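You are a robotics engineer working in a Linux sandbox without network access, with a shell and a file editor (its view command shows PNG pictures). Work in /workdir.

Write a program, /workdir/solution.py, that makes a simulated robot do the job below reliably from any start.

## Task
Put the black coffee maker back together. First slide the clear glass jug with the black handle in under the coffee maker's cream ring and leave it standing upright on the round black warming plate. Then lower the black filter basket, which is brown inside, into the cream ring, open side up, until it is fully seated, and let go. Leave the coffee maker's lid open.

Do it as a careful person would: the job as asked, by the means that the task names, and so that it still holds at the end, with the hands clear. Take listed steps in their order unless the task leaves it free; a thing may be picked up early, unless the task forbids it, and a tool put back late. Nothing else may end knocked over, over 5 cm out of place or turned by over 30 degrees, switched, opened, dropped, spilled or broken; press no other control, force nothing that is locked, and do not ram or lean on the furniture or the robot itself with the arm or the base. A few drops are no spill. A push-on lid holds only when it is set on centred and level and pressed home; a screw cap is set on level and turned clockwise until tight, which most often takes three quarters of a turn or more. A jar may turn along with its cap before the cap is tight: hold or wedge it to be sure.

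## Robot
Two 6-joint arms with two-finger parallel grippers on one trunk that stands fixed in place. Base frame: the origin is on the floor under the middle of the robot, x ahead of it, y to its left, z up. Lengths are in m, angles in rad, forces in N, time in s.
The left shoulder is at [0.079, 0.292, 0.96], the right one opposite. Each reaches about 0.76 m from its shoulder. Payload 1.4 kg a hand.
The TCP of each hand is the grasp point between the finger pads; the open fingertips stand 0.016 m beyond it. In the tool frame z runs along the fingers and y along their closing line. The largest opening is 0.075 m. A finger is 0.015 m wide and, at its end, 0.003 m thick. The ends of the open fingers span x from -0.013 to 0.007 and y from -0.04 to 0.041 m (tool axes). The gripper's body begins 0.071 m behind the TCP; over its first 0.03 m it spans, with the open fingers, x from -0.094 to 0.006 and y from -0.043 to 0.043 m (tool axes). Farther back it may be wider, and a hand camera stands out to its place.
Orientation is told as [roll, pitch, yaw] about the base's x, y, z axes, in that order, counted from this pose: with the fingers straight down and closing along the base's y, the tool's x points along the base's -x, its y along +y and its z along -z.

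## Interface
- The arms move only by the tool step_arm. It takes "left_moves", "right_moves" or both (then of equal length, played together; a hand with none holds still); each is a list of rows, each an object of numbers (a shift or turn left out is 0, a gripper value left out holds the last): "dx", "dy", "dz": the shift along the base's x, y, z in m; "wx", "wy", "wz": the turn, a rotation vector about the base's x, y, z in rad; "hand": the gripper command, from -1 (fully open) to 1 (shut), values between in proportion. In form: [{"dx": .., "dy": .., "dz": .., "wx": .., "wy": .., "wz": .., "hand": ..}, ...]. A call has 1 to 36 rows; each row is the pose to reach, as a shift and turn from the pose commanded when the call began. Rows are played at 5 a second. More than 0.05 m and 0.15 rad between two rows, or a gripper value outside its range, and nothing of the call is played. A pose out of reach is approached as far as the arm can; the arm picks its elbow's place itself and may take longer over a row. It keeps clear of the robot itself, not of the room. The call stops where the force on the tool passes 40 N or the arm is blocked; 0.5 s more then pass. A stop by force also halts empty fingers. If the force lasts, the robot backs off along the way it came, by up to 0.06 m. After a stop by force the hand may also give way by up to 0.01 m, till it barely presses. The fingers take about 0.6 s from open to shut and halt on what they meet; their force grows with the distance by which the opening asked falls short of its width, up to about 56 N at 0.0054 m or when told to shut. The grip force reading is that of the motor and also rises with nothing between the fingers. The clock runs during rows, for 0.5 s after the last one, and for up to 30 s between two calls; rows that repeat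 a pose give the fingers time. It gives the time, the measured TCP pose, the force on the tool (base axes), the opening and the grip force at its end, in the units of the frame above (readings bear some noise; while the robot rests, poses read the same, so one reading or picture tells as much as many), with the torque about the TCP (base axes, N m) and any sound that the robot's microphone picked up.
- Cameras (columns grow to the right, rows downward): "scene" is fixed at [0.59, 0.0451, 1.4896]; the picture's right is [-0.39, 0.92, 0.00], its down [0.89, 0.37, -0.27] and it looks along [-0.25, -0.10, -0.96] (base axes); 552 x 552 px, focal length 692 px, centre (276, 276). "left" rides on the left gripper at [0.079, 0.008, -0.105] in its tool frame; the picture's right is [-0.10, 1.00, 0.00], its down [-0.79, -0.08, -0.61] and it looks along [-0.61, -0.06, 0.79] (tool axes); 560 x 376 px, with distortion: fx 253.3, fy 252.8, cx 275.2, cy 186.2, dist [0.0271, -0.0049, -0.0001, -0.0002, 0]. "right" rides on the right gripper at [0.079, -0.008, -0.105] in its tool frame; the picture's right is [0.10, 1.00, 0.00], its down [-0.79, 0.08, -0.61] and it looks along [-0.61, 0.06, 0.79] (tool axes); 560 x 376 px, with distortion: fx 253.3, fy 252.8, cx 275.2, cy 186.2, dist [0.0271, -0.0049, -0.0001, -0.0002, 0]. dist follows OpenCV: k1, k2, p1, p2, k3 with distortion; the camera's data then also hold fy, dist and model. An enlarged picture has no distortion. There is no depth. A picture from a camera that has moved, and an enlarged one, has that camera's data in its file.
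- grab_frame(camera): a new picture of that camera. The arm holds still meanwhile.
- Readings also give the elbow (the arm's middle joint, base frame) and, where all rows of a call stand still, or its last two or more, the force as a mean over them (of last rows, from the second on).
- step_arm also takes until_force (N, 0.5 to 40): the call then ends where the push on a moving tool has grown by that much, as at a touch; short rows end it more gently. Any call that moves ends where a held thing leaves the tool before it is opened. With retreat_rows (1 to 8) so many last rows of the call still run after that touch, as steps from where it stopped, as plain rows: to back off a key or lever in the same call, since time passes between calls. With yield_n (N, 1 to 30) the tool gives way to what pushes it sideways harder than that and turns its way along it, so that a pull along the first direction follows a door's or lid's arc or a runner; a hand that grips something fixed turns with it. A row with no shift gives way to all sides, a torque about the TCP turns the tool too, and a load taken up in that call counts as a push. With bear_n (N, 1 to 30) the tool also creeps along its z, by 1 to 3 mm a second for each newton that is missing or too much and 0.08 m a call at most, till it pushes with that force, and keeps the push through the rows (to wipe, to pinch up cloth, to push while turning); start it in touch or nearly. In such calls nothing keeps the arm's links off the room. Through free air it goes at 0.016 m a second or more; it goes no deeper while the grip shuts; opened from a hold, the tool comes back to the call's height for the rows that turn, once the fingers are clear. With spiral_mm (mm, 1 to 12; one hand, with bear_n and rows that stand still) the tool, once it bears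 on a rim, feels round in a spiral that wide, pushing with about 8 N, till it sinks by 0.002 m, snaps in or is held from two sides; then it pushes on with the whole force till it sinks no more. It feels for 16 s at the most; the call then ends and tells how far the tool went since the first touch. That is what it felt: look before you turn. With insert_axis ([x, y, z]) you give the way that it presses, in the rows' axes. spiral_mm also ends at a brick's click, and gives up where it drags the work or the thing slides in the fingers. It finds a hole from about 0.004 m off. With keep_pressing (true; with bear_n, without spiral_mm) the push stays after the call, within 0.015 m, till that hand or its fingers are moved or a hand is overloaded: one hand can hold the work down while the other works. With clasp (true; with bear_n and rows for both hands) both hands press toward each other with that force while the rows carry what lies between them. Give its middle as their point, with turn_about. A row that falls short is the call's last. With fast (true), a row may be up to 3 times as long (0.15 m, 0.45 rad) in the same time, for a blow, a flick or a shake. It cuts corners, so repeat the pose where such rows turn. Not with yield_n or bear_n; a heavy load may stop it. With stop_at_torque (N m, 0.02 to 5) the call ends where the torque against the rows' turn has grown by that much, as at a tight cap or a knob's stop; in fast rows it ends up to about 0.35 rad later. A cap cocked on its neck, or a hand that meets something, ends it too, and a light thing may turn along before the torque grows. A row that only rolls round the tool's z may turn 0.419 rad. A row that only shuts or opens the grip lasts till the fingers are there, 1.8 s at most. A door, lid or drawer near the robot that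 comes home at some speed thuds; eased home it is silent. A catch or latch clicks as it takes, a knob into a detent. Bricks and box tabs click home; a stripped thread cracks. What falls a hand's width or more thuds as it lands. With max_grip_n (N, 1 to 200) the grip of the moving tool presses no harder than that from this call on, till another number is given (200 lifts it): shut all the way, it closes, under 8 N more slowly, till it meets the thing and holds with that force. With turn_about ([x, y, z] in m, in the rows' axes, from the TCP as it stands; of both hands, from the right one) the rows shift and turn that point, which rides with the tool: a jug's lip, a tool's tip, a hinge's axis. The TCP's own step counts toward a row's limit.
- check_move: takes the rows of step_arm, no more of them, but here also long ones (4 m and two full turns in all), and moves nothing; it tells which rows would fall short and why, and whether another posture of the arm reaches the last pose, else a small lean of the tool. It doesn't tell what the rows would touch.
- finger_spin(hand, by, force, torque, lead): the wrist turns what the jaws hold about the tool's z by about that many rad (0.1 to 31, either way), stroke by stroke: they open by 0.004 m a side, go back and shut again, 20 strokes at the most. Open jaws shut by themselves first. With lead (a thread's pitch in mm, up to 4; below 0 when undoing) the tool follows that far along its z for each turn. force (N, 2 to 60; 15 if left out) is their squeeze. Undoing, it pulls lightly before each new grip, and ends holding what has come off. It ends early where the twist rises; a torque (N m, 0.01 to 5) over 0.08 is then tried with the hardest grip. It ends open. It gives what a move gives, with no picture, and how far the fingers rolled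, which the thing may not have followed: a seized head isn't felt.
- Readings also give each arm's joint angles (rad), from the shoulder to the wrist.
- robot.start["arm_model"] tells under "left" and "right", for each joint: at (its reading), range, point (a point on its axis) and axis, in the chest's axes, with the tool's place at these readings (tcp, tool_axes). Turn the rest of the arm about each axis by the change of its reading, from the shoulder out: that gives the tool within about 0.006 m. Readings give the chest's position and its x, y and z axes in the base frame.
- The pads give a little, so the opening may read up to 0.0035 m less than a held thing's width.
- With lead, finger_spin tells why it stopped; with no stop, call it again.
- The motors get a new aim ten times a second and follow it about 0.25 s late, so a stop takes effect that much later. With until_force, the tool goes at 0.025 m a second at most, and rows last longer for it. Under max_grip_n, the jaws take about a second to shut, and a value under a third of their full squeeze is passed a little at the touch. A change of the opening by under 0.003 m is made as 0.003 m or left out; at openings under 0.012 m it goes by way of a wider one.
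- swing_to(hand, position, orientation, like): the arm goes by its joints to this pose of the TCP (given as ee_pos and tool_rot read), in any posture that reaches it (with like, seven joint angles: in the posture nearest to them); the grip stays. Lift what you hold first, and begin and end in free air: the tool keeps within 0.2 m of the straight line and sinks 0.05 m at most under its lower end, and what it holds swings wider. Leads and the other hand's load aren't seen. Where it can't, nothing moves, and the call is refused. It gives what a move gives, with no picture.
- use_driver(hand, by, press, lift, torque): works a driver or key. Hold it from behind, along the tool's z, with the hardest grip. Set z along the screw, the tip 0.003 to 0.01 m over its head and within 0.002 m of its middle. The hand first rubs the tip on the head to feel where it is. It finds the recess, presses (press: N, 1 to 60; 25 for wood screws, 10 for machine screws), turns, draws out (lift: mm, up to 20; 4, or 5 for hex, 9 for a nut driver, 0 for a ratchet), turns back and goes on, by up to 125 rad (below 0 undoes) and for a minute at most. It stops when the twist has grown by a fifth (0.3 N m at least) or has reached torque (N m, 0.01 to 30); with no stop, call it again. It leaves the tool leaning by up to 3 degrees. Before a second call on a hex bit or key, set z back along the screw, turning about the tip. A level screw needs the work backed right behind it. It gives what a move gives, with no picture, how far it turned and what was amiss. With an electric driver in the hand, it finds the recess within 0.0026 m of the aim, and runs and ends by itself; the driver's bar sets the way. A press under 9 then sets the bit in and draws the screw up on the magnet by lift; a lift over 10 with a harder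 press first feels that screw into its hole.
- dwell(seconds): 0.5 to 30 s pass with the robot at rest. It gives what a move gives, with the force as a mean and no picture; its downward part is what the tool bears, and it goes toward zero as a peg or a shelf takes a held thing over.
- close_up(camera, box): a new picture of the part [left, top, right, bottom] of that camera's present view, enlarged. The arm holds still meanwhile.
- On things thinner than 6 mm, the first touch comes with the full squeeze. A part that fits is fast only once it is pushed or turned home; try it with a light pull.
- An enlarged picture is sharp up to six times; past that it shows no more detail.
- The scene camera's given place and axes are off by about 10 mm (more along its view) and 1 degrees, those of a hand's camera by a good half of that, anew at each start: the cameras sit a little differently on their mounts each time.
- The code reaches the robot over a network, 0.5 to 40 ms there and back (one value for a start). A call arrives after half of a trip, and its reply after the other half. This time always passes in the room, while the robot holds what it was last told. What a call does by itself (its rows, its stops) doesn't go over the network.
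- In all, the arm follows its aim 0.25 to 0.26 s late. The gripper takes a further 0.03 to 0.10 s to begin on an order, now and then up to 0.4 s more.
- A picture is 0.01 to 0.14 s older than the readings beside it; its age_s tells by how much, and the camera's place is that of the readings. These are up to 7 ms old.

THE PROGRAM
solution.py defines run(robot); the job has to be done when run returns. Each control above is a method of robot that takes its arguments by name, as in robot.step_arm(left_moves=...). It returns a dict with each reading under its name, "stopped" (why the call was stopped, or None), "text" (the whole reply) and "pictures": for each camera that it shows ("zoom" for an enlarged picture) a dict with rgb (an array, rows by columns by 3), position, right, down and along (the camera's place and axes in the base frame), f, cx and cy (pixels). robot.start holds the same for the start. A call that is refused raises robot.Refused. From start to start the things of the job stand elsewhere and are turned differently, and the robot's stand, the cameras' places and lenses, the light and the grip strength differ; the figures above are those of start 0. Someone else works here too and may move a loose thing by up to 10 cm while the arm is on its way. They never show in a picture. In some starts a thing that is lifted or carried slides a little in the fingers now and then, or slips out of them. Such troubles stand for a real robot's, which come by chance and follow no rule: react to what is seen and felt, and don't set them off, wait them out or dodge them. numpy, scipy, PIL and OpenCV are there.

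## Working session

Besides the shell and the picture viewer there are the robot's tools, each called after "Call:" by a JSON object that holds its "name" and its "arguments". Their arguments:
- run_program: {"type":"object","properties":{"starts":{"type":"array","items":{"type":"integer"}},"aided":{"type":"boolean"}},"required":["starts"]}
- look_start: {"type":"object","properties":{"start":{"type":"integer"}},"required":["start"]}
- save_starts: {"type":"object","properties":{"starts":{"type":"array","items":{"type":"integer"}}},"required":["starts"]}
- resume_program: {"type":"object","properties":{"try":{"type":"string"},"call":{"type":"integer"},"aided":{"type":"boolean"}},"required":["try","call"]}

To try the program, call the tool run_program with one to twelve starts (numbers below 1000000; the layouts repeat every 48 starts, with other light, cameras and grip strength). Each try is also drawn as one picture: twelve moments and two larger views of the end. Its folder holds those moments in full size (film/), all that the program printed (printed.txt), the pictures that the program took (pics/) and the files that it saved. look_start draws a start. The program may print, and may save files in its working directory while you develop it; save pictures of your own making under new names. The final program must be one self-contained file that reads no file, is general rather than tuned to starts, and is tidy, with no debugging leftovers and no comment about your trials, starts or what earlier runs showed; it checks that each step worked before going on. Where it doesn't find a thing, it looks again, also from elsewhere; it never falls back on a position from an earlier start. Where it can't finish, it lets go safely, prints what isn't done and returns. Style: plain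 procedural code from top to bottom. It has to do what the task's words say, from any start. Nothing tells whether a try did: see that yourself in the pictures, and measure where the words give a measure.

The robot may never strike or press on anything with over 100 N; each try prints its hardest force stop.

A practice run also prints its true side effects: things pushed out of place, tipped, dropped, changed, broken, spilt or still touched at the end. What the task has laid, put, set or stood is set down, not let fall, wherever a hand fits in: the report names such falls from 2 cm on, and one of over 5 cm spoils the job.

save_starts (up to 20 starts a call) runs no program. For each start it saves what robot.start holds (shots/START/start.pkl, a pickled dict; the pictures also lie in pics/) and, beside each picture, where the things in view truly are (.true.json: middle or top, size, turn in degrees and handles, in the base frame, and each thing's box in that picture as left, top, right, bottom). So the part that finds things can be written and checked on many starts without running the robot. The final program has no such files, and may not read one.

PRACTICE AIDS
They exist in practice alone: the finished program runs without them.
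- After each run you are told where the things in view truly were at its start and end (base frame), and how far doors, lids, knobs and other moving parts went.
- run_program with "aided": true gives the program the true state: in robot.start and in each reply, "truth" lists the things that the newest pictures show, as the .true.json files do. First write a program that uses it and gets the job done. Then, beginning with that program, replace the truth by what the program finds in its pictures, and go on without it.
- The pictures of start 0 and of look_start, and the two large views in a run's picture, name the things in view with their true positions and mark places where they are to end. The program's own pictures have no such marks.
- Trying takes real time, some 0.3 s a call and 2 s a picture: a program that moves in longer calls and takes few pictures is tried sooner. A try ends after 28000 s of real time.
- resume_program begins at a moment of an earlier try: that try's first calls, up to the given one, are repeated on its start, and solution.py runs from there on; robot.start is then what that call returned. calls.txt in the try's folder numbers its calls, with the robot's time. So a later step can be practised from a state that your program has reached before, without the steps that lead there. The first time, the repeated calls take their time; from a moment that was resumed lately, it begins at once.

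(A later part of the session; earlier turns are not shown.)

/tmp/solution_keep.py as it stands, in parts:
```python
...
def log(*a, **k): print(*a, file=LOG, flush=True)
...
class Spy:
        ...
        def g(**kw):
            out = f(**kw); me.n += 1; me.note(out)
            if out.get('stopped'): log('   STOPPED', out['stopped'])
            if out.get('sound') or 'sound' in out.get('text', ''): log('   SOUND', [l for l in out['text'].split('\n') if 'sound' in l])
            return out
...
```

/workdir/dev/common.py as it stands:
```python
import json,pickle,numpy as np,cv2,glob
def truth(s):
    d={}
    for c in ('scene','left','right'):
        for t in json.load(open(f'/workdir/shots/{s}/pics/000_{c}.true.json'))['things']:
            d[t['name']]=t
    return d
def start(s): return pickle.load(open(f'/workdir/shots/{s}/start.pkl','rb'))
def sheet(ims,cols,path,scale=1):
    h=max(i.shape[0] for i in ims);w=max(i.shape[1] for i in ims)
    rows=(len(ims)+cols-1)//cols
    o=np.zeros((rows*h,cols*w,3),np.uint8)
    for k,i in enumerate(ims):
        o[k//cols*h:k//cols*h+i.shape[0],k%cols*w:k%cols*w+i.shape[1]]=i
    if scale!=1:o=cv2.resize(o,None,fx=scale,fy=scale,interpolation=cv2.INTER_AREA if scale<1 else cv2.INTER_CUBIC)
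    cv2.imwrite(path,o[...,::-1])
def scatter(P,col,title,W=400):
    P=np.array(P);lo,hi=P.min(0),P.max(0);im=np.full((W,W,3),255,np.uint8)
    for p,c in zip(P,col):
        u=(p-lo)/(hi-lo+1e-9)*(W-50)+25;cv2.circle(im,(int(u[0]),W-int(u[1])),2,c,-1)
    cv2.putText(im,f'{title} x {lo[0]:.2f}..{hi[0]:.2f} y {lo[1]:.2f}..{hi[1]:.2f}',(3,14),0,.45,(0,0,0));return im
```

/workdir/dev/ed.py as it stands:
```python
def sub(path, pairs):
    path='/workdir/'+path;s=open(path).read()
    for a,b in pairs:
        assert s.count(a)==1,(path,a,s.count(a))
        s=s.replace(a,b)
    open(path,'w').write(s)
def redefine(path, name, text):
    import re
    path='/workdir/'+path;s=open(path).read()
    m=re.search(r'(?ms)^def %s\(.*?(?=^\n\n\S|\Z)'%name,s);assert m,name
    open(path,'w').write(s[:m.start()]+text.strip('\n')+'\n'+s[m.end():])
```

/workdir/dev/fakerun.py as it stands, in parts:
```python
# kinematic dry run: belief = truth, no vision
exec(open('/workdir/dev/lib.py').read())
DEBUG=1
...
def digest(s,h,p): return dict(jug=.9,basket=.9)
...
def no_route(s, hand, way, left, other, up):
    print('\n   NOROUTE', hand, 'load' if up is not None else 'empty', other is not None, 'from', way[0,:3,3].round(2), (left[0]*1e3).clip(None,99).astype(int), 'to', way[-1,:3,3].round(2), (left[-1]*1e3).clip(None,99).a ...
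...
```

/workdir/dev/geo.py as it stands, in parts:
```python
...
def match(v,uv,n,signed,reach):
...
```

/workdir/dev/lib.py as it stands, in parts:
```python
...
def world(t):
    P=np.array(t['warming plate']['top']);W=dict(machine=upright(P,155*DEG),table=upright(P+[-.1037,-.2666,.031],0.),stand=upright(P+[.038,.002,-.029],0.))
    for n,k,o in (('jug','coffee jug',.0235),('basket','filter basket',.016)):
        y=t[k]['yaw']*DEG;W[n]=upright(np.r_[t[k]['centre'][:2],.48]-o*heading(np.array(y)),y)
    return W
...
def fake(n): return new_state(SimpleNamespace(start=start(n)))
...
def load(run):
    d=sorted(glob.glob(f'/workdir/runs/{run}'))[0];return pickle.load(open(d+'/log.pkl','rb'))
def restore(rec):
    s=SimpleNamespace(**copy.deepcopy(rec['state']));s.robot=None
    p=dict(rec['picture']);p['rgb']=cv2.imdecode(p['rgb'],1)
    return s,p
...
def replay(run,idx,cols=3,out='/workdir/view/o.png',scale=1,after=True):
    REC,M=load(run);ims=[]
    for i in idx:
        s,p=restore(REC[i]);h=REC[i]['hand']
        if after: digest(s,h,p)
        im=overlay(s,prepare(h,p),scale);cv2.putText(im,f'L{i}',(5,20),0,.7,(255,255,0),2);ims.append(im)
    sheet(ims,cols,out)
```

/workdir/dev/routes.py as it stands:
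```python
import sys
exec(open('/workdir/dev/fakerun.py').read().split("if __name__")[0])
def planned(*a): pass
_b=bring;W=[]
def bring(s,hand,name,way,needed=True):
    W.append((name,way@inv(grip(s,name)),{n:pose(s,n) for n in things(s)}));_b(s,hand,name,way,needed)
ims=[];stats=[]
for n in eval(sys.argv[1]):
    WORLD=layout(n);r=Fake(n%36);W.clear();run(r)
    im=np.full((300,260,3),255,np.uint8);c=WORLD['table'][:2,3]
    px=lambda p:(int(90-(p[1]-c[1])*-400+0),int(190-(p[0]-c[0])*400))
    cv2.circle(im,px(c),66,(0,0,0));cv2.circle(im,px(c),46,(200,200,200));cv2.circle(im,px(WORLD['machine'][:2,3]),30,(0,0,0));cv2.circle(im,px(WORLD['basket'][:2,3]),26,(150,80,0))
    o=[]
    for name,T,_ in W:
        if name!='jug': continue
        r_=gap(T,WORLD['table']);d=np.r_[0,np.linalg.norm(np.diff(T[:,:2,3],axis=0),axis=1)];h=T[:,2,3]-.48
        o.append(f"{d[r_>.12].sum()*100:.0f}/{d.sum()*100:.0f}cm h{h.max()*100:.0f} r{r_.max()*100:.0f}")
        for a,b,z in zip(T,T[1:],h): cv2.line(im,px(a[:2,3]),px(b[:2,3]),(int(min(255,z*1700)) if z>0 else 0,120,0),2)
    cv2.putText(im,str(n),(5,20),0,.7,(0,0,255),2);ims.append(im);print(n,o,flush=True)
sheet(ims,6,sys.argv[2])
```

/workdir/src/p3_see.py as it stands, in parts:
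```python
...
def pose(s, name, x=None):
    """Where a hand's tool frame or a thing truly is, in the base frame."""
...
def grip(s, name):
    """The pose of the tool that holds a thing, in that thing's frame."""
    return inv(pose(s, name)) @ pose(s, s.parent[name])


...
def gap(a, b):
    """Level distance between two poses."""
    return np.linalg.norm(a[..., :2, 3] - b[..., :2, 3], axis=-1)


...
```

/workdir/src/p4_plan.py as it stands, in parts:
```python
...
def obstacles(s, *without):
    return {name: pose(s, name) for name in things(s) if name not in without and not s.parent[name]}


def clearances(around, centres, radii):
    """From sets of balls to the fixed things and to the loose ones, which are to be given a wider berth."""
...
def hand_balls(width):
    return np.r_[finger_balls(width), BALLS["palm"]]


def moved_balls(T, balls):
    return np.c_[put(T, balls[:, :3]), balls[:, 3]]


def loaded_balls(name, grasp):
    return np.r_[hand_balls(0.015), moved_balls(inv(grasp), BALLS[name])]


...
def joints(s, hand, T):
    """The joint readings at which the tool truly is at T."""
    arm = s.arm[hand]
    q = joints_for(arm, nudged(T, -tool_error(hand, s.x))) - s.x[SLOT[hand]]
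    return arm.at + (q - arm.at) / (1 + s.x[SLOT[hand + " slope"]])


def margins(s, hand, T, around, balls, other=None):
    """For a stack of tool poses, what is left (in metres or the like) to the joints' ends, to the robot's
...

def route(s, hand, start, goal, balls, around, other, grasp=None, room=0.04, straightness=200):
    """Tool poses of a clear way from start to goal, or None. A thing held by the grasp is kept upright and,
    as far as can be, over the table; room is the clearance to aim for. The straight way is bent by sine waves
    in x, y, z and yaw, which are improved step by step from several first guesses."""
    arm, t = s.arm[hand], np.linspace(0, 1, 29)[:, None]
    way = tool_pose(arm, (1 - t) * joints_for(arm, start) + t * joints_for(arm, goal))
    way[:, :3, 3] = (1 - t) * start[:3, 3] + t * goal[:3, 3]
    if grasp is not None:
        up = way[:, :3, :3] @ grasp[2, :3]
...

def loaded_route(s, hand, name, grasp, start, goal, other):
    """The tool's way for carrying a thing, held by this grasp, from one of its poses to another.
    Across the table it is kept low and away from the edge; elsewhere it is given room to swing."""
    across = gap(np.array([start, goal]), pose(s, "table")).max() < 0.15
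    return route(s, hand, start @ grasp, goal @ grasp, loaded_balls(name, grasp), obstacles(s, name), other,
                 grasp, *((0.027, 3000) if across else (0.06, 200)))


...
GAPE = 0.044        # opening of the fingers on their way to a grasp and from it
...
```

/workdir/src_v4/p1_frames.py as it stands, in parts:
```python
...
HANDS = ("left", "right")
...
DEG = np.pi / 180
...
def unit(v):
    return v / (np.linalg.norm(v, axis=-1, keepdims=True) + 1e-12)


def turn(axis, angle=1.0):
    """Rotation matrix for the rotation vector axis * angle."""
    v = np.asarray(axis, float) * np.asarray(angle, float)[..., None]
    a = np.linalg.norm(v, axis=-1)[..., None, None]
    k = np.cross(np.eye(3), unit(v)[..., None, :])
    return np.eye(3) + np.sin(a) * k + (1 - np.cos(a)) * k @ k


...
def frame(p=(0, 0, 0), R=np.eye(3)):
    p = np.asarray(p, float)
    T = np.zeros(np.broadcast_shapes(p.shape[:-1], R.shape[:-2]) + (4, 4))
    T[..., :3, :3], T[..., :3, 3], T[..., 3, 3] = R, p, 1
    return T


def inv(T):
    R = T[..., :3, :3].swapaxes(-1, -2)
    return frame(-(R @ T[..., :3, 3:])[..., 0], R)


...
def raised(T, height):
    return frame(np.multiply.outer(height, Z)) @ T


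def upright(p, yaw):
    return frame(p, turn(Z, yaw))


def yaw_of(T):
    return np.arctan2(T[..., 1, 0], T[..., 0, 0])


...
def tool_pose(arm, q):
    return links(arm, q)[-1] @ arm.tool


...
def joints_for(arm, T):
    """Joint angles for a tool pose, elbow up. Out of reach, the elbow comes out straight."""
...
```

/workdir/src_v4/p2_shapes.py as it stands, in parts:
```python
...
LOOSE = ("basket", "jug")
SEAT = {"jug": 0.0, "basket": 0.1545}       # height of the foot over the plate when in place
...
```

View /workdir/runs/025_start57/film.png

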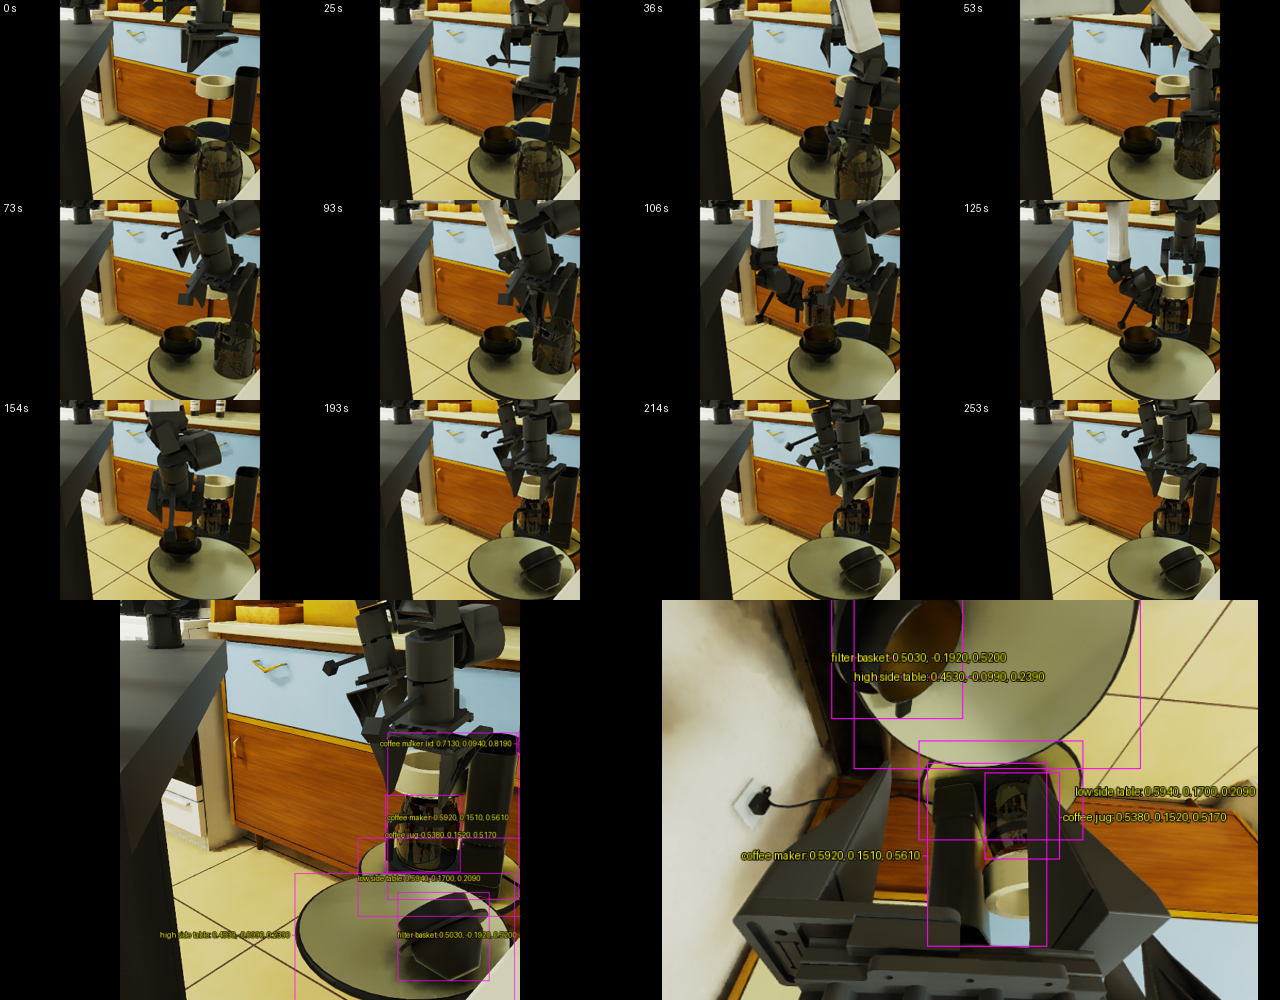

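```bash
cd /workdir; grep -n -A14 "PLAN basket" runs/025_start57/log.txt | cut -c1-130; echo; grep -n "PLAN\|Setb\|Jh\|w 0.01" runs/025_start58/log.txt | grep -v "^[0-9]*:  m" | sed -E 's/F[-0-9.\/]+ b[-0-9.\/]+ //; s/M\[[^]]*\]-?[0-9]+ //' | cut -c1-90 | sed -n 12,100p
```

```text
89:PLAN basket 0.4 left #10 az90 p62 home
90-  m r14 [ 0 -1  1] 0.5 F [0 1 2] w 0.075 
91-L36 c90 r F0.74/220/57 b0.86/163/7 j0.86/149/30 M[-5 -3]-1 J[-5 -2 0]-0 t0/0 B[-7 -2 1]-0 t0/0
92-  m l20 [2 2 4] 0.5 F [-3  2  2] w 0.0437 
93-L37 c92 l F0.83/106/0 b0.86/158/14 j- M[-5 -3]-1 J[-5 -2 0]-0 t0/0 B[-6 -1 1]-0 t0/0
94-  m l7 [-1 -1  0] 0.6 F [-2  2  4] w 0.0437 
95-L38 c94 l F0.51/2/0 b0.13/-122/0 j- M[-5 -3]-1 J[-5 -2 0]-0 t0/0 B[-78 58 -18]45 t0/127
96-Setback: the basket is not seen where it was
97-  m r10 [-1  0  1] 0.4 F [ 2 -1 -2] w 0.075 
98-L39 c96 r F0.74/284/131 b0.08/-171/0 j0.81/108/27 M[-5 -3]-1 J[-5 -2 0]-1 t0/0 B[-110 129 7]16 t0/55
99-  m l25 [-2 -1 -1] 0.5 F [-2  0 -1] w 0.0748 
100-L40 c98 l F0.81/479/61 b0.25/-116/-12 j0.85/126/41 M[-5 -3]-1 J[-5 -2 0]-1 t0/0 B[-110 129 7]16 t0/55
101-  m r9 [0 1 2] 0.5 F [-7 -3  2] w 0.075 
102-L41 c100 r F0.85/249/-2 b0.15/-152/-11 j0.81/142/35 M[-5 -3]-1 J[-5 -2 0]-1 t0/0 B[-110 129 7]16 t0/55
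103-  m l3 [2 0 2] 0.5 F [-4  0  1] w 0.0748 

85:L32 c85 l j0.73/74/32 Jh[ 3 -7 1]0 t1/0 B[ 4 -7 0]-0 t0/0
88:L33 c88 l j0.79/95/33 Jh[ 3 -8 2]-0 t1/1 B[ 4 -7 0]-0 t0/0
90:L34 c90 l j0.76/92/20 Jh[ 7 -1 2]0 t5/9 B[ 4 -7 0]-0 t0/0
92:L35 c92 l j0.74/86/13 Jh[ 3 -1 1]1 t18/19 B[ 3 -3 0]-0 t0/0
93:Setback: the jug has slid in the fingers
95:L36 c94 r j0.80/90/6 Jh[ 4 -3 0]0 t19/19 B[ 3 -8 0]-0 t0/0
96:L37 c95 l j0.79/101/19 Jh[ 5 -3 1]0 t18/19 B[ 3 -8 0]-0 t0/0
97:PLAN jug 2.2 left #4 az0 p30 home
100:L38 c98 l j0.83/121/26 Jh[ 7 -6 1]0 t19/20 B[ 3 -8 0]-0 t0/0
102:L39 c100 l j0.78/99/19 Jh[ 7 -10 -1]1 t17/18 B[ 3 -8 0]-0 t0/0
104:L40 c102 l j0.80/94/30 Jh[ 3 -7 -1]0 t13/13 B[ 3 -8 0]-0 t0/0
106:L41 c104 l j0.87/119/36 Jh[ 3 -7 2]0 t10/9 B[ 3 -8 0]-0 t0/0
109:L42 c107 r j0.76/149/-21 Jh[ 1 -8 0]8 t6/6 B[ 4 -7 0]-0 t0/0
110:L43 c108 l j0.71/61/13 Jh[ 5 -6 1]0 t7/6 B[ 4 -7 0]-0 t0/0
111:Setback: the jug cannot be set down as it is held now
113:L44 c110 r j0.81/129/9 Jh[ 4 -5 1]-0 t7/6 B[ 3 -8 0]0 t0/0
114:L45 c111 l j0.73/68/16 Jh[ 4 -5 0]-0 t8/6 B[ 3 -8 0]0 t0/0
115:PLAN jug inf left #0 az0 p20 home
118:L46 c114 l j0.70/62/18 Jh[ 8 -7 2]-0 t9/9 B[ 3 -8 0]0 t0/0
120:L47 c116 l j0.79/87/6 Jh[ 6 -15 4]0 t18/21 B[ 3 -8 0]0 t0/0
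122:L48 c118 l j0.77/83/11 Jh[ 11 -15 5]-0 t20/23 B[ 3 -8 0]0 t0/0
124:L49 c120 l j0.73/69/15 Jh[ 14 -14 5]0 t25/26 B[ 3 -8 0]0 t0/0
128:L50 c126 l j0.84/115/27 Jh[ 8 -15 4]0 t1/1 B[ 3 -8 0]0 t0/0
140:PLAN jug 1.4 left #0 az0 p20 home
145:Setback: the jug is not where it was
150:PLAN jug 2.1 left #2 az0 p25 home
161:L63 c158 r j0.89/230/31 Jh[ 4 -8 0]1 t0/0 B[ 3 -7 0]-1 t0/0
162:L64 c159 l j0.84/119/25 Jh[ 5 -9 2]1 t2/0 B[ 2 -7 0]-1 t0/0
164:L65 c161 l j0.71/77/14 Jh[10 -9 3]1 t2/5 B[ 2 -7 0]-1 t0/0
166:L66 c163 l j0.78/70/6 Jh[ 9 -1 1]2 t32/34 B[ 2 -11 0]3 t0/0
167:Setback: the jug has slid in the fingers
169:L67 c165 r j0.85/125/5 Jh[ 7 1 -2]2 t34/34 B[ 3 -7 0]1 t0/0
170:L68 c166 l j0.78/72/9 Jh[10 -1 2]1 t31/34 B[ 3 -7 0]1 t0/0
171:PLAN jug inf left #0 az0 p20 home
174:L69 c169 l j0.68/51/-2 Jh[10 -7 1]1 t29/32 B[ 3 -7 0]1 t0/0
178:L70 c175 l j0.80/110/19 Jh[ 3 -9 0]0 t1/2 B[ 3 -7 0]1 t0/0
192:PLAN jug 3.4 left #4 az0 p30 home
204:L79 c202 r j0.90/240/44 Jh[ 3 -8 1]-0 t0/1 B[ 4 -7 0]0 t0/0
205:L80 c203 l j0.88/125/24 Jh[ 2 -8 0]0 t2/1 B[ 5 -7 1]0 t0/0
208:L81 c206 l j0.74/79/20 Jh[ 5 -7 1]1 t4/8 B[ 6 -6 1]0 t0/0
220:PLAN jug 2.7 left #2 az0 p25 home
230:L90 c229 r j0.88/204/26 Jh[ 3 -8 2]0 t1/1 B[ 3 -7 0]-0 t0/0
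231:L91 c230 l j0.80/104/40 Jh[ 3 -7 1]0 t1/1 B[ 3 -7 0]-0 t0/0
233:Setback: stopped in row 5 (left hand): the held thing left the tool; the commanded pos
239:PLAN jug 4.1 left #6 az0 p40 [ 0.497 -0.191] 150
250:L98 c249 r j0.87/205/28 Jh[ 3 -8 0]1 t0/0 B[ 1 -7 0]2 t0/0
251:L99 c250 l j0.86/105/24 Jh[ 4 -8 0]0 t1/0 B[ 2 -7 1]2 t0/0
253:L100 c252 r j0.90/209/19 Jh[ 4 -7 0]1 t1/1 B[ 2 -7 1]2 t0/0
254:L101 c253 l j0.85/103/23 Jh[ 4 -9 0]0 t1/1 B[ 1 -8 1]2 t0/0
267:PLAN jug 1.5 left #5 az0 p30 home
279:L110 c279 r j0.82/189/7 Jh[ 5 -6 -2]7 t2/1 B[ 3 -7 1]0 t0/0
280:L111 c280 l j0.72/74/28 Jh[ 4 -6 0]2 t2/1 B[ 3 -7 1]0 t0/0
283:L112 c283 l j0.80/99/27 Jh[ 5 -5 -1]1 t1/1 B[ 2 -5 1]0 t0/0
297:PLAN jug 1.7 left #0 az0 p20 home
311:Setback: stopped in row 8 (left hand): the held thing left the tool; the commanded pos
317:PLAN jug 2.5 left #5 az0 p30 home
328:L127 c329 r j0.84/187/22 Jh[ 4 -6 0]1 t0/0 B[ 3 -7 0]0 t0/0
329:L128 c330 l j0.71/68/29 Jh[ 6 -8 4]1 t2/0 B[ 2 -7 0]0 t0/0
331:L129 c332 l j0.80/99/37 Jh[ 5 -7 3]0 t0/1 B[ 2 -7 0]0 t0/0
333:Setback: stopped in row 5 (left hand): the held thing left the tool; the commanded pos
```

```bash
cd /workdir; python - <<'E'
exec(open('/workdir/dev/lib.py').read())
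R,M=load('025_start57')
for i in (36,37,38,39):
    s,p=restore(R[i]);print(i,R[i]['truth']['filter basket'],pose(s,'left')[:3,3].round(3),pose(s,'left')[:3,2].round(2), p.get('age_s'))
    B=moved_balls(pose(s,'left'),hand_balls(.044));print('   clear',clearances(obstacles(s),B[:,:3],B[:,3]).round(3), 'lowest',(B[:,2]-B[:,3]).min().round(3))
replay('025_start57',[36,37,38,39],2,after=False)
E
sed -n 88,98p runs/025_start57/calls.txt
```

```text
36 {'name': 'filter basket', 'centre': [0.399, -0.062, 0.526], 'size': [0.164, 0.132, 0.092], 'yaw': 52.0, 'tilt': 0, 'foot_top_z': [0.48, 0.572], 'handles': [[0.439, -0.011, 0.555]]} [0.452 0.214 0.728] [ 0.24 -0.25 -0.94] 0.123
   clear [0.058 0.093] lowest 0.711
37 {'name': 'filter basket', 'centre': [0.399, -0.062, 0.526], 'size': [0.164, 0.132, 0.092], 'yaw': 52.0, 'tilt': 0, 'foot_top_z': [0.48, 0.572], 'handles': [[0.439, -0.011, 0.555]]} [0.368 0.012 0.65 ] [-0.17 -0.4  -0.9 ] 0.121
   clear [0.065 0.045] lowest 0.634
38 {'name': 'filter basket', 'centre': [0.471, -0.121, 0.545], 'size': [0.164, 0.132, 0.092], 'yaw': 7.0, 'tilt': 127, 'foot_top_z': [0.444, 0.645], 'handles': [[0.524, -0.092, 0.509]]} [ 0.342 -0.045  0.619] [-0.3  -0.37 -0.88] 0.113
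   clear [0.073 0.021] lowest 0.604
39 {'name': 'filter basket', 'centre': [0.503, -0.192, 0.52], 'size': [0.164, 0.132, 0.092], 'yaw': 36.0, 'tilt': 55, 'foot_top_z': [0.418, 0.622], 'handles': [[0.543, -0.135, 0.517]]} [ 0.342 -0.045  0.619] [-0.3  -0.37 -0.88] 0.133
   clear [0.073 0.021] lowest 0.604
88 144.3 s grab_frame
89 148.9 s step_arm
90 148.9 s grab_frame
91 154.4 s step_arm
92 154.4 s grab_frame
93 156.9 s step_arm
94 156.9 s grab_frame
95 161.3 s step_arm
96 161.3 s grab_frame
97 167.7 s step_arm
98 167.8 s grab_frame
```

View /workdir/view/o.png

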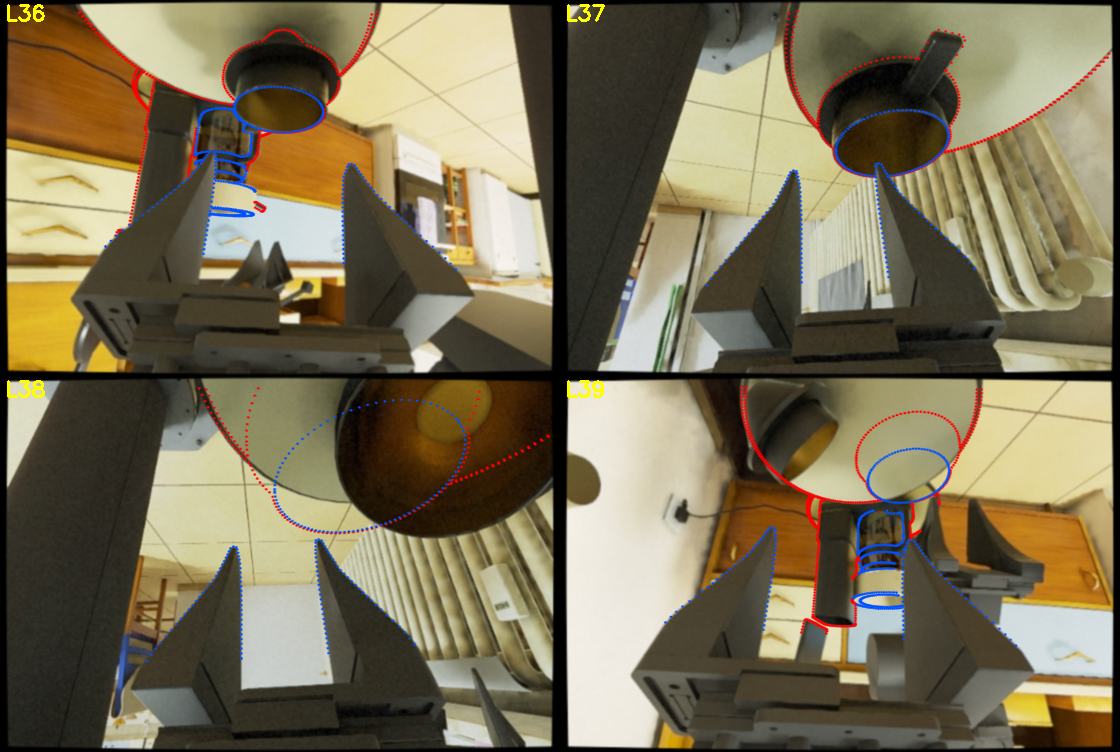

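```bash
cd /workdir; cat > /tmp/dist.py <<'E'
exec(open('/workdir/dev/lib.py').read())
import glob
for d in sorted(glob.glob('/workdir/runs/02[015]_*')+glob.glob('/workdir/runs/019_*')):
    R,M=load(d.split('/')[-1])
    for n,k in (('jug','coffee jug'),('basket','filter basket')):
        for i in range(1,len(R)-1):
            a,b,c=(R[j]['truth'].get(k) for j in (i-1,i,min(i+3,len(R)-1)))
            if not a or R[i]['state']['parent'].get(n) or R[i-1]['state']['parent'].get(n): continue
            if np.linalg.norm(np.subtract(a['centre'],b['centre']))>.008:
                s0=SimpleNamespace(**R[i-1]['state']);s1=SimpleNamespace(**R[i]['state'])
                ds=[min(np.linalg.norm(pose(s,h)[:3,3]-a['centre']) for h in HANDS) for s in (s0,s1)]
                print(d[-11:],n,i,np.round(ds,2),(np.subtract(b['centre'],a['centre'])*1e3).round(),b['tilt'],(np.subtract(c['centre'],a['centre'])*1e3).round(),c['tilt'])
E
python /tmp/dist.py
```

```text
019_start22 jug 7 [0.25 0.16] [88.  4.  0.] 0 [88.  4.  0.] 0
019_start25 jug 17 [0.24 0.15] [37. 48.  0.] 0 [37. 48.  0.] 0
019_start26 basket 44 [0.13 0.1 ] [-11. -75.   0.] 0 [-11. -75.   0.] 0
020_start29 basket 41 [0.14 0.1 ] [-53. -65.   0.] 0 [-53. -65.   0.] 0
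020_start31 jug 6 [0.13 0.11] [41. 59.  0.] 0 [41. 59.  0.] 0
020_start51 basket 38 [0.13 0.11] [ 12. -46.   1.] 1 [ 14. -46.   0.] 0
020_start68 jug 18 [0.2  0.16] [27. 28.  0.] 0 [27. 28.  0.] 0
020_start70 jug 7 [0.24 0.17] [ 50. -16.   0.] 0 [ 50. -16.   0.] 0
/021_start1 jug 17 [0.24 0.16] [25. 18.  0.] 0 [25. 18.  0.] 0
021_start19 basket 37 [0.17 0.11] [-33. -44.   0.] 0 [-33. -44.   0.] 0
021_start22 jug 7 [0.2  0.16] [54. 17.  0.] 0 [54. 17.  0.] 0
021_start31 jug 9 [0.14 0.1 ] [42. 32.  0.] 0 [42. 32.  0.] 0
021_start31 basket 35 [0.21 0.13] [-15.   4.  -4.] 34 [-23.  29. -13.] 56
021_start31 basket 36 [0.14 0.15] [-8. 25. -9.] 56 [-8. 25. -9.] 56
021_start31 basket 87 [0.18 0.13] [-10. -17.   0.] 55 [-10. -16.   0.] 56
/021_start5 jug 17 [0.23 0.17] [25. 17.  0.] 0 [25. 17.  0.] 0
/021_start8 basket 38 [0.17 0.11] [-46. -32.   0.] 0 [-46. -32.   0.] 0
025_start49 jug 17 [0.24 0.16] [-53.  47.   0.] 0 [-53.  47.   0.] 0
025_start50 jug 5 [0.19 0.14] [65. 40.  0.] 0 [72. 45.  0.] 0
025_start50 jug 6 [0.18 0.19] [7. 5. 0.] 0 [7. 5. 0.] 0
025_start52 basket 44 [0.2  0.27] [ -81.  394. -486.] 55 [ -81.  394. -486.] 55
025_start57 basket 38 [0.15 0.11] [ 72. -59.  19.] 127 [ 104. -130.   -6.] 55
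025_start57 basket 39 [0.17 0.17] [ 32. -71. -25.] 55 [ 32. -71. -25.] 55
025_start58 jug 56 [0.23 0.15] [-21.  22.   0.] 0 [-21.  22.   0.] 0
```

```bash
cd /workdir; cat > dev/outs.py <<'E'
exec(open('/workdir/dev/lib.py').read())
import glob,re
for d in sorted(glob.glob('/workdir/runs/0*_start*')):
    try: L=open(d+'/log.txt').read().split('\n')
    except: continue
    if not any('left the tool' in l for l in L) or int(d.split('/')[-1][:3])<int(sys.argv[1]): continue
    R,M=load(d.split('/')[-1]);last=None;n=0
    for l in L:
        m=re.match(r'L(\d+) ',l)
        if m: last=int(m.group(1))
        if l.startswith('PLAN'): pl=l.split()[4]+('H' if 'home' in l else '')
        if 'STOPPED' in l and 'left the tool' in l:
            s0=SimpleNamespace(**R[last]['state']);name=[k for k in LOOSE if s0.parent.get(k)][0];h=s0.parent[name]
            j=last
            while R[j]['state']['parent'].get(name): j-=1
            sj=SimpleNamespace(**R[j]['state']);p0=pose(sj,name)
            s1=SimpleNamespace(**R[last+1]['state']);T=pose(s1,name);tb=pose(s1,'table')
            t=R[min(last+3,len(R)-1)]['truth']['coffee jug' if name=='jug' else 'filter basket']
            tool=pose(s1,h)[:3,3];z=(raised(pose(s1,h),-.05)@inv(grip(s0,name)))[2,3]-.48
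            print(d.split('/')[-1],name,pl,re.search(r'row \d+',l).group(0),f'moved {gap(T,p0)*100:.0f}cm h{z*100:.0f} r{gap(T,tb)*100:.0f} tobasket{gap(T,pose(s0,"basket"))*100:.0f} -> tilt {t["tilt"]} z {t["centre"][2]}')
E
python dev/outs.py 12; python - <<'E'
exec(open('/workdir/dev/lib.py').read())
s=fake(0);print(s.arm['left'].range)
E
```

```text
[[-2.58309  3.01942]
 [-1.53589  2.05949]
 [ 0.03491  3.05433]
 [-1.53589  1.53589]
 [ 0.03491  3.10669]
 [-2.05949  2.05949]]Traceback (most recent call last):
  File "/workdir/dev/outs.py", line 16, in <module>
    sj=SimpleNamespace(**R[j]['state']);p0=pose(sj,name)
                                           ~~~~^^^^^^^^^
  File "/workdir/src/p3_see.py", line 79, in pose
    T = s.base[name] @ nudged(np.eye(4), x[..., SLOT[name]])
                       ~~~~~~^^^^^^^^^^^^^^^^^^^^^^^^^^^^^^^
  File "/workdir/src/p1_frames.py", line 56, in nudged
    return frame(T[..., :3, 3] + x[..., :3], turn(x[..., 3:]) @ T[..., :3, :3])
                 ~~~~~~~~~~~~~~^~~~~~~~~~~~
ValueError: operands could not be broadcast together with shapes (3,) (0,) 
```

```bash
cd /workdir; python dev/outs.py 17 2>&1 | tail -30
```

```text
Traceback (most recent call last):
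  File "/workdir/dev/outs.py", line 13, in <module>
    s0=SimpleNamespace(**R[last]['state']);name=[k for k in LOOSE if s0.parent.get(k)][0];h=s0.parent[name]
                                                ~~~~~~~~~~~~~~~~~~~~~~~~~~~~~~~~~~~~~~^^^
IndexError: list index out of range
```

```bash
cd /workdir; sed -i "s/s0=SimpleNamespace(\*\*R\[last\]\['state'\]);name=/s0=SimpleNamespace(**R[last]['state'])\n            if not any(s0.parent.get(k) for k in LOOSE): print(d[-11:],'during lift');continue\n            name=/" dev/outs.py; python dev/outs.py 17 2>&1 | tail -30
```

```text
019_start19 during lift
019_start21 jug #4 row 6 moved 7cm h7 r16 tobasket19 -> tilt 0 z 0.547
020_start28 jug #6 row 7 moved 6cm h7 r13 tobasket20 -> tilt 0 z 0.547
020_start31 jug #0H row 5 moved 3cm h12 r9 tobasket19 -> tilt 0 z 0.547
020_start71 jug #31 row 16 moved 5cm h9 r14 tobasket21 -> tilt 110 z 0.073
021_start22 jug #4H row 8 moved 9cm h6 r15 tobasket18 -> tilt 90 z 0.047
021_start5 jug #8 row 10 moved 5cm h4 r11 tobasket17 -> tilt 0 z 0.547
021_start71 jug #4H row 5 moved 2cm h11 r12 tobasket19 -> tilt 0 z 0.547
021_start71 jug #8 row 4 moved 1cm h7 r9 tobasket17 -> tilt 0 z 0.547
022_start20 jug #7 row 7 moved 3cm h6 r8 tobasket16 -> tilt 0 z 0.547
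022_start22 jug #8 row 8 moved 3cm h14 r12 tobasket21 -> tilt 90 z 0.55
022_start27 jug #8 row 5 moved 3cm h10 r4 tobasket12 -> tilt 0 z 0.547
025_start52 jug #4H row 5 moved 4cm h12 r13 tobasket18 -> tilt 0 z 0.547
025_start52 jug #4H row 4 moved 6cm h17 r6 tobasket12 -> tilt 90 z 0.527
025_start58 jug #2H row 5 moved 3cm h11 r13 tobasket20 -> tilt 0 z 0.547
025_start58 during lift
025_start58 jug #5H row 5 moved 7cm h17 r4 tobasket11 -> tilt 180 z 0.068
```

```bash
cd /workdir; cat > /tmp/cs.py <<'E'
exec(open('/workdir/dev/lib.py').read())
import re
np.set_printoptions(suppress=True,linewidth=150)
for run in ('025_start49','025_start54','025_start58','021_start22','025_start53','021_start21'):
    R,M=load(run)
    for l in open(f'/workdir/runs/{run}/log.txt'):
        m=re.match(r'L(\d+) ',l)
        if m: last=int(m.group(1));ll=l
        if 'NOROUTE' in l: print(run,l.strip())
        if 'cannot be set' in l:
            s,p=restore(R[last]);digest(s,R[last]['hand'],p);name=[k for k in LOOSE if s.parent.get(k)][0];h=s.parent[name]
            rel=inv(pose(s,'machine'))@pose(s,name);g=grip(s,name)
            T=pose(s,'machine')@upright((0,0,SEAT[name]),yaw_of(rel))@g
            print(run,name,ll[ll.find('h['):][:30],'rel',rel[:3,3].round(3),round(yaw_of(rel)/DEG),'pitch',np.degrees(np.arcsin(-g[2,2])).round(),(margins(s,h,T[None],obstacles(s,name),hand_balls(GAPE))*1e3).round().clip(None,99),joints(s,h,T).round(2))
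E
python /tmp/cs.py; grep -n -B6 -A3 "fell" runs/025_start50/log.txt | cut -c1-130
```

```text
025_start49 jug h[-1 0 1]-0 t3/3 B[-5 -4 0]-1  rel [ 0.162 -0.001  0.011] 51 pitch 18.0 [[56. 99.  9.  4. 99.]] [ 0.69  1.7   1.58 -1.05  2.61  0.6 ]
025_start54 basket h[ 3 -1 -1]-15 t9/9
 rel [-0.013  0.001  0.234] 1 pitch 72.0 [[-15.  99.  99.  99.  99.]] [ 0.28  1.41  0.64  0.81  1.31 -0.62]
025_start58 jug h[ 5 -6 1]0 t7/6 B[ 4 -7 0]-0  rel [ 0.158 -0.036  0.016] -28 pitch 4.0 [[-31.  99.  99.  99.  99.]] [-0.18  2.    1.38 -1.73  0.46 -0.12]
021_start22 jug h[-3 -4 0]18 t9/9 B[3 2 0]0 t0 rel [0.145 0.067 0.007] -40 pitch 11.0 [[40. 99. 35. 99. 22.]] [-0.15  1.81  1.42 -1.01  0.31 -0.57]
021_start22 jug h[-3 1 -6]16 t39/42 B[ 4 -1 1] rel [ 0.226 -0.019 -0.026] -25 pitch -30.0 [[-123.   99.   99.   99.   99.]] [-0.12  2.64  0.23 -2.29  0.63  0.95]
37-  m r2 [6 0 3] 1.6 F [ 0  0 -1] w 0.015 
38-  m r2 [4 2 3] 1.3 F [ 1  0 -1] w 0.015 
39-  m r3 [18  9 17] 3.0 F [-2 -1  8] w 0.015 
40-  m r4 [21 11 15] 4.9 F [-4 -1 18] w 0.015 
41-  m r5 [26 12 14] 5.4 F [-3  0 19] w 0.015 
42-  m r13 [36 16 17] 7.4 F [-4  0 24] w 0.015 
43:Setback: the right arm fell 0.043 m short
44-L16 c39 r F0.66/82/62 b- j0.30/-63/-13 M[-2 4]-0 Jh[22 4 32]-0 t9/1 B[-1 1 1]2 t0/0
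45-  m l19 [-2  1 -2] 0.5 F [ 3 -1 -2] w 0.075 
46-L17 c41 l F0.80/388/12 b0.80/115/0 j0.81/172/46 M[-2 4]0 Jh[3 2 0]0 t1/1 B[0 2 1]2 t0/0
```

```bash
cd /workdir; sed -n 5,46p runs/025_start50/log.txt | cut -c1-130; grep -n -B8 "no clear way" runs/025_start53/log.txt | cut -c1-130; grep -n -B12 -A3 "cannot be" runs/025_start49/log.txt | cut -c1-130
```

```text
  m l9 [-1 -2  2] 0.3 F [-1 -1  1] w 0.075 
L3 c4 l F0.82/422/7 b0.80/120/1 j0.66/51/0 M[-3 4]0 J[5 2 0]1 t0/0 B[1 0 0]2 t0/0
PLAN jug 3.5 right #6 az0 p40 [ 0.49  -0.145] 180
  m l17 [1 0 0] 0.3 F [0 1 3] w 0.075 
L4 c6 l F0.63/29/0 b0.91/105/15 j0.84/182/55 M[-2 4]-0 J[ 5 -1 0]0 t0/0 B[ 2 -1 0]0 t0/0
  m r9 [ 0 -2 -1] 0.5 F [-2  1  3] w 0.044 
L5 c8 r F0.70/172/46 b0.85/146/9 j0.72/111/3 M[-2 4]-1 J[20 42 1]-145 t0/0 B[0 3 0]1 t0/0
Setback: the jug is not where it was
  m r8 [0 0 1] 0.5 F [-4 -2  2] w 0.075 
L6 c10 r F0.75/209/28 b0.84/138/14 j0.74/128/1 M[-2 4]-0 J[42 16 1]127 t0/0 B[0 2 0]1 t0/0
  m l17 [-3  1 -3] 0.7 F [-1  0  0] w 0.075 
L7 c12 l F0.79/368/0 b0.88/153/1 j0.89/224/54 M[-2 4]-0 J[3 3 0]2 t0/0 B[0 1 0]1 t0/0
PLAN jug 3.5 right #7 az0 p52 [ 0.531 -0.145] 180
  m l19 [1 1 0] 0.5 F [-6  2  2] w 0.075 
L8 c14 l F0.85/147/36 b0.88/108/16 j0.76/164/50 M[-2 4]-0 J[2 1 0]1 t0/0 B[0 0 1]1 t0/0
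  m r6 [-2 -1 -3] 0.4 F [ 1  1 -1] w 0.044 
L9 c16 r F0.73/190/45 b0.83/135/12 j0.74/139/42 M[-2 4]-0 J[2 3 0]1 t0/0 B[-1 1 0]1 t0/0
  m r8 [-2 -1 -2] 0.1 F [-3  0  5] w 0.044 
L10 c18 r F0.68/96/24 b0.81/136/6 j0.82/150/30 M[-2 4]-1 J[3 5 1]1 t0/0 B[-1 2 1]1 t0/0
  m r2 [-1  1 -2] 0.1 F [ 1  0 -2] w 0.044 
  m r7 [4 0 3] 0.4 F [-2  0  2] w 0.044 
L11 c21 r F0.65/60/1 b0.67/78/-1 j0.69/51/22 M[-2 4]-1 J[3 5 1]0 t0/0 B[0 1 1]1 t0/0
  m r2 [2 1 1] 0.6 F [1 0 1] w 0.044 
  m r2 [ 0 -1 -1] 0.3 F [1 1 2] w 0.044 
  m r8 [ 2  1 -2] 0.5 F [ 2  1 -7] w 0.0147 
L12 c26 l F0.83/141/40 b0.85/97/16 j0.76/148/22 M[-2 4]-0 Jh[ 2 0 -2]1 t0/0 B[0 0 1]2 t0/0
L13 c27 r F0.72/104/10 b0.80/128/1 j0.86/106/35 M[-2 4]-0 Jh[2 3 1]-0 t2/0 B[0 1 1]2 t0/0
  m r16 [2 0 2] 0.6 F [-1 -1 -3] w 0.0147 
L14 c29 l F0.89/173/48 b0.87/106/15 j0.82/185/30 M[-2 4]-0 Jh[ 3 0 -1]-0 t3/3 B[0 1 1]1 t0/0
L15 c30 r F0.73/113/46 b0.81/53/0 j0.86/104/38 M[-2 4]-0 Jh[3 3 1]0 t3/3 B[0 1 1]2 t0/0
  m r3 [2 1 3] 0.8 F [ 0 -1  1] w 0.0147 
  m r2 [5 1 3] 1.5 F [-1 -1  0] w 0.015 
  m r2 [6 0 3] 1.6 F [ 0  0 -1] w 0.015 
  m r2 [4 2 3] 1.3 F [ 1  0 -1] w 0.015 
  m r3 [18  9 17] 3.0 F [-2 -1  8] w 0.015 
  m r4 [21 11 15] 4.9 F [-4 -1 18] w 0.015 
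  m r5 [26 12 14] 5.4 F [-3  0 19] w 0.015 
  m r13 [36 16 17] 7.4 F [-4  0 24] w 0.015 
Setback: the right arm fell 0.043 m short
L16 c39 r F0.66/82/62 b- j0.30/-63/-13 M[-2 4]-0 Jh[22 4 32]-0 t9/1 B[-1 1 1]2 t0/0
  m l19 [-2  1 -2] 0.5 F [ 3 -1 -2] w 0.075 
L17 c41 l F0.80/388/12 b0.80/115/0 j0.81/172/46 M[-2 4]0 Jh[3 2 0]0 t1/1 B[0 2 1]2 t0/0
48-  m l8 [ 1  0 -1] 0.4 F [0 2 3] w 0.044 
49-L21 c47 l F0.75/56/0 b- j0.71/69/-4 M[12 8]2 J[25 -4 1]2 t0/0 B[16 4 1]3 t0/0
50-  m l2 [-1  3 -5] 0.8 F [ 0 -1 -4] w 0.044 
51-  m l2 [0 0 0] 0.4 F [ 1 -2 -3] w 0.044 
52-  m l8 [ 1 -3  2] 1.1 F [ 1  0 -7] w 0.0144 
53-L22 c52 r F0.76/399/105 b0.90/67/6 j0.70/122/17 M[12 8]2 Jh[26 3 -3]2 t0/1 B[17 3 1]3 t0/0
54-L23 c53 l F0.64/23/0 b- j0.76/93/10 M[12 8]2 Jh[26 2 1]3 t2/1 B[17 3 1]3 t0/0
55-  m l3 [ 0 -2  4] 0.8 F [ 0  0 -6] w 0.0144 
56:Setback: no clear way for the jug
91-  m l10 [ 0  1 -3] 0.6 F [ 2 -1 -7] w 0.0147 
92-L38 c90 l F0.87/45/45 b- j0.86/112/21 M[-2 -5]-1 Jh[-6 -2 1]-0 t1/2 B[-6 -4 0]-1 t0/0
93-  m l14 [-4  2 -6] 1.2 F [ 2 -4 -8] w 0.0147 
94-L39 c92 l F0.76/145/26 b- j0.89/132/33 M[-2 -5]-1 Jh[-4 -2 2]-1 t1/2 B[-6 -4 0]-1 t0/0
95-  m l7 [ 1 -1  6] 0.3 F [ 0  1 -1] w 0.0147 
96-L40 c94 l F0.85/55/12 b- j0.78/88/19 M[-2 -5]-1 Jh[-2 -1 1]-1 t0/2 B[-6 -4 0]-1 t0/0
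97-  m l9 [0 3 1] 1.0 F [ 0  1 -1] w 0.0147 
98-L41 c96 l F0.89/92/72 b0.87/67/-1 j0.81/97/16 M[-2 -5]-1 Jh[-3 1 1]-0 t0/1 B[-6 -3 0]-1 t0/0
99-  m l14 [-1  3 -2] 1.1 F [ 0 -4 -2] w 0.0147 
100-  m r16 [-2 -1  1] 0.3 F [-3 -4  2] w 0.075 
101-L42 c99 r F0.79/327/44 b- j0.87/175/32 M[-3 -5]-1 Jh[-3 2 -1]-0 t3/3 B[-5 -3 0]-1 t0/0
102-L43 c100 l F0.71/106/67 b- j0.72/69/7 M[-3 -5]-1 Jh[-1 0 1]-0 t3/3 B[-5 -4 0]-1 t0/0
103:Setback: the jug cannot be set down as it is held now
104-  m r15 [-3  0 -4] 0.6 F [ 4  2 -2] w 0.075 
105-L44 c102 r F0.78/261/32 b0.88/127/13 j0.88/230/29 M[-3 -5]-1 Jh[-1 1 0]-1 t4/4 B[-6 -4 0]-2 t0/0
106-L45 c103 l F0.73/114/62 b- j0.88/108/25 M[-3 -5]-1 Jh[-2 -1 -1]-1 t4/4 B[-6 -4 0]-2 t0/0
```

```bash
cd /workdir; cat > /tmp/e4.py <<'E'
exec(open('/workdir/dev/ed.py').read())
redefine('src/p4_plan.py','route','''
def route(s, hand, start, goal, balls, around, other, grasp=None):
    """Tool poses of a clear way from start to goal, or None; a thing held by the grasp is kept upright.
    The straight way is bent by sine waves in x, y, z and yaw, improved step by step from several first guesses."""
    arm, t = s.arm[hand], np.linspace(0, 1, 29)[:, None]
    way = tool_pose(arm, (1 - t) * joints_for(arm, start) + t * joints_for(arm, goal))
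    way[:, :3, 3] = (1 - t) * start[:3, 3] + t * goal[:3, 3]
    if grasp is not None:
        up = way[:, :3, :3] @ grasp[2, :3]
        way[:, :3, :3] = turn(np.cross(up, unit((1 - t) * up[0] + t * up[-1]))) @ way[:, :3, :3]
    waves = np.sin(np.pi * t * np.arange(1, 7))
    wanted = (0.03, 0.03, 0.04 if grasp is None else 0.03, 0.03, 0.03)
    stiffness = np.repeat(300 * np.arange(1, 7) ** 2, 4)
    probes = 0.003 * np.r_[np.zeros((1, 4)), np.eye(4)][:, None, None]
    plain = np.array([(0, 0, 0, 0), (0, 0, 0.12, 0), (-0.08, 0, 0, 0)])
    for first in (plain, s.random.normal((0, 0, 0.08, 0), 0.08, (8, 4))):
        sizes = np.zeros((len(first), 6, 4))
        sizes[:, 0] = first
        for stride in np.geomspace(0.05, 0.001, 18):
            bend = waves @ sizes + probes
            ways = frame(way[:, :3, 3] + bend[..., :3], turn(Z, 4 * bend[..., 3]) @ way[:, :3, :3])
            left = margins(s, hand, ways.reshape(-1, 4, 4), around, balls, other).reshape(*bend.shape[:3], 5)
            lack = 1.5 * (1 - left / wanted).clip(0) + 200 * (0.014 - left).clip(0)
            if grasp is not None:
                lack = np.concatenate([lack, hazards(s, ways @ inv(grasp))], -1)
            gain = np.einsum("tk,dntm->nkdtm", waves, (lack[1:] - lack[0]) / 0.003).reshape(len(first), 24, -1)
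            lack, flat = lack[0].reshape(len(first), -1, 1), sizes.reshape(len(first), -1, 1)
            cost = (lack ** 2).sum((1, 2)) + flat[..., 0] ** 2 @ stiffness
            change = np.linalg.solve(gain @ gain.swapaxes(1, 2) + np.diag(stiffness),
                                     gain @ lack + stiffness[:, None] * flat).reshape(sizes.shape)
            sizes -= change * stride / np.maximum(stride, np.linalg.norm(change, axis=(1, 2), keepdims=True))
        clear = (left[0] > np.minimum(left[0, 0, 0] - 0.002 + 0.04 * t, (left[0, 0, -1] - 0.002).clip(0, 0.008))).all((1, 2))
        if clear.any():
            return ways[0, clear][cost[clear].argmin()]
    if DEBUG: no_route(s, hand, ways[0, cost.argmin()], left[0, cost.argmin()], other, grasp)
    return None
''')
redefine('src/p4_plan.py','loaded_route','''
def loaded_route(s, hand, name, grasp, start, goal, other):
    """The tool's way for carrying a thing, held by this grasp, from one of its poses to another."""
    return route(s, hand, start @ grasp, goal @ grasp, loaded_balls(name, grasp), obstacles(s, name), other, grasp)
''')
sub('src/p4_plan.py',[('''def route(''','''def hazards(s, poses):
    """For a carried thing's poses along a way: how far it is out over the table's edge, and higher than at both ends."""
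    height = poses[..., 2, 3] - poses[..., [0, -1], 2, 3].max(-1, keepdims=True)
    return np.stack([2 * np.tanh((gap(poses, pose(s, "table")) - 0.1) / 0.04), 18 * height], -1).clip(0)


def route(''')])
E
python /tmp/e4.py; sed -i "s/cv2.putText(im,str(n)/cv2.circle(im,px(W[-1][1][0][:2,3]),26,(0,0,255));cv2.putText(im,str(n)/; s/(300,260,3)/(210,260,3)/; s/190-(p/120-(p/" dev/routes.py; cat > dev/rt.sh <<'E'
export OMP_NUM_THREADS=1; cd /workdir; (python dev/routes.py "range($1,$1+18)" view/r1.png > /tmp/a.txt 2>&1 & python dev/routes.py "range($1+18,$1+36)" view/r2.png > /tmp/b.txt 2>&1; wait); grep -v Done /tmp/a.txt /tmp/b.txt -h | tr -d "'[]," | cut -c1-200; python -c "
import cv2,numpy as np
cv2.imwrite('/workdir/view/o.png',np.vstack([cv2.imread(f'/workdir/view/r{i}.png') for i in (1,2)]))"
E
bash dev/rt.sh 0 | paste - - 
```

```text
0 0/7cm h3 r10 15/36cm h14 r26	1 0/6cm h3 r10 29/45cm h3 r30
2 0/3cm h3 r9 14/35cm h14 r26	3 2/10cm h10 r14 23/42cm h10 r26
4 0/6cm h11 r10 14/38cm h13 r26	5 0/5cm h10 r11 27/36cm h4 r30
6 0/6cm h3 r11 27/48cm h13 r37	7 0/4cm h10 r11 24/45cm h14 r34
8 0/5cm h9 r11 25/45cm h14 r34	9 2/13cm h3 r14 16/35cm h13 r26
10 0/9cm h9 r11 25/45cm h14 r34	11 0/10cm h3 r10 15/35cm h14 r26
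12 0/7cm h11 r10 24/45cm h14 r34	13 25/49cm h14 r34
14 0/6cm h3 r11 15/35cm h14 r26	15 0/4cm h3 r11 25/45cm h14 r34
16 0/5cm h9 r11 27/48cm h14 r37	17 0/7cm h3 r11 15/35cm h14 r26
18 0/8cm h3 r10 15/35cm h14 r26	19 0/3cm h3 r10 16/36cm h14 r26
20 0/8cm h3 r9 16/34cm h14 r26	21 0/7cm h3 r10 25/46cm h14 r34
22 0/2cm h3 r9 22/37cm h4 r26	23 0/9cm h9 r11 25/45cm h14 r34
24 0/3cm h3 r11 16/34cm h14 r26	25 0/3cm h3 r9 14/35cm h14 r26
26 0/5cm h3 r11 28/40cm h4 r26	27 16/37cm h4 r26
28 1/8cm h9 r13 25/45cm h14 r34	29 0/7cm h3 r9 24/35cm h4 r30
30 0/4cm h3 r11 16/36cm h14 r26	31 0/11cm h3 r9 24/41cm h13 r30
32 0/5cm h3 r12 31/48cm h7 r26	33 0/3cm h10 r11 18/35cm h4 r26
34 0/5cm h9 r10 25/45cm h14 r34	35 0/3cm h9 r10 29/48cm h14 r37
```

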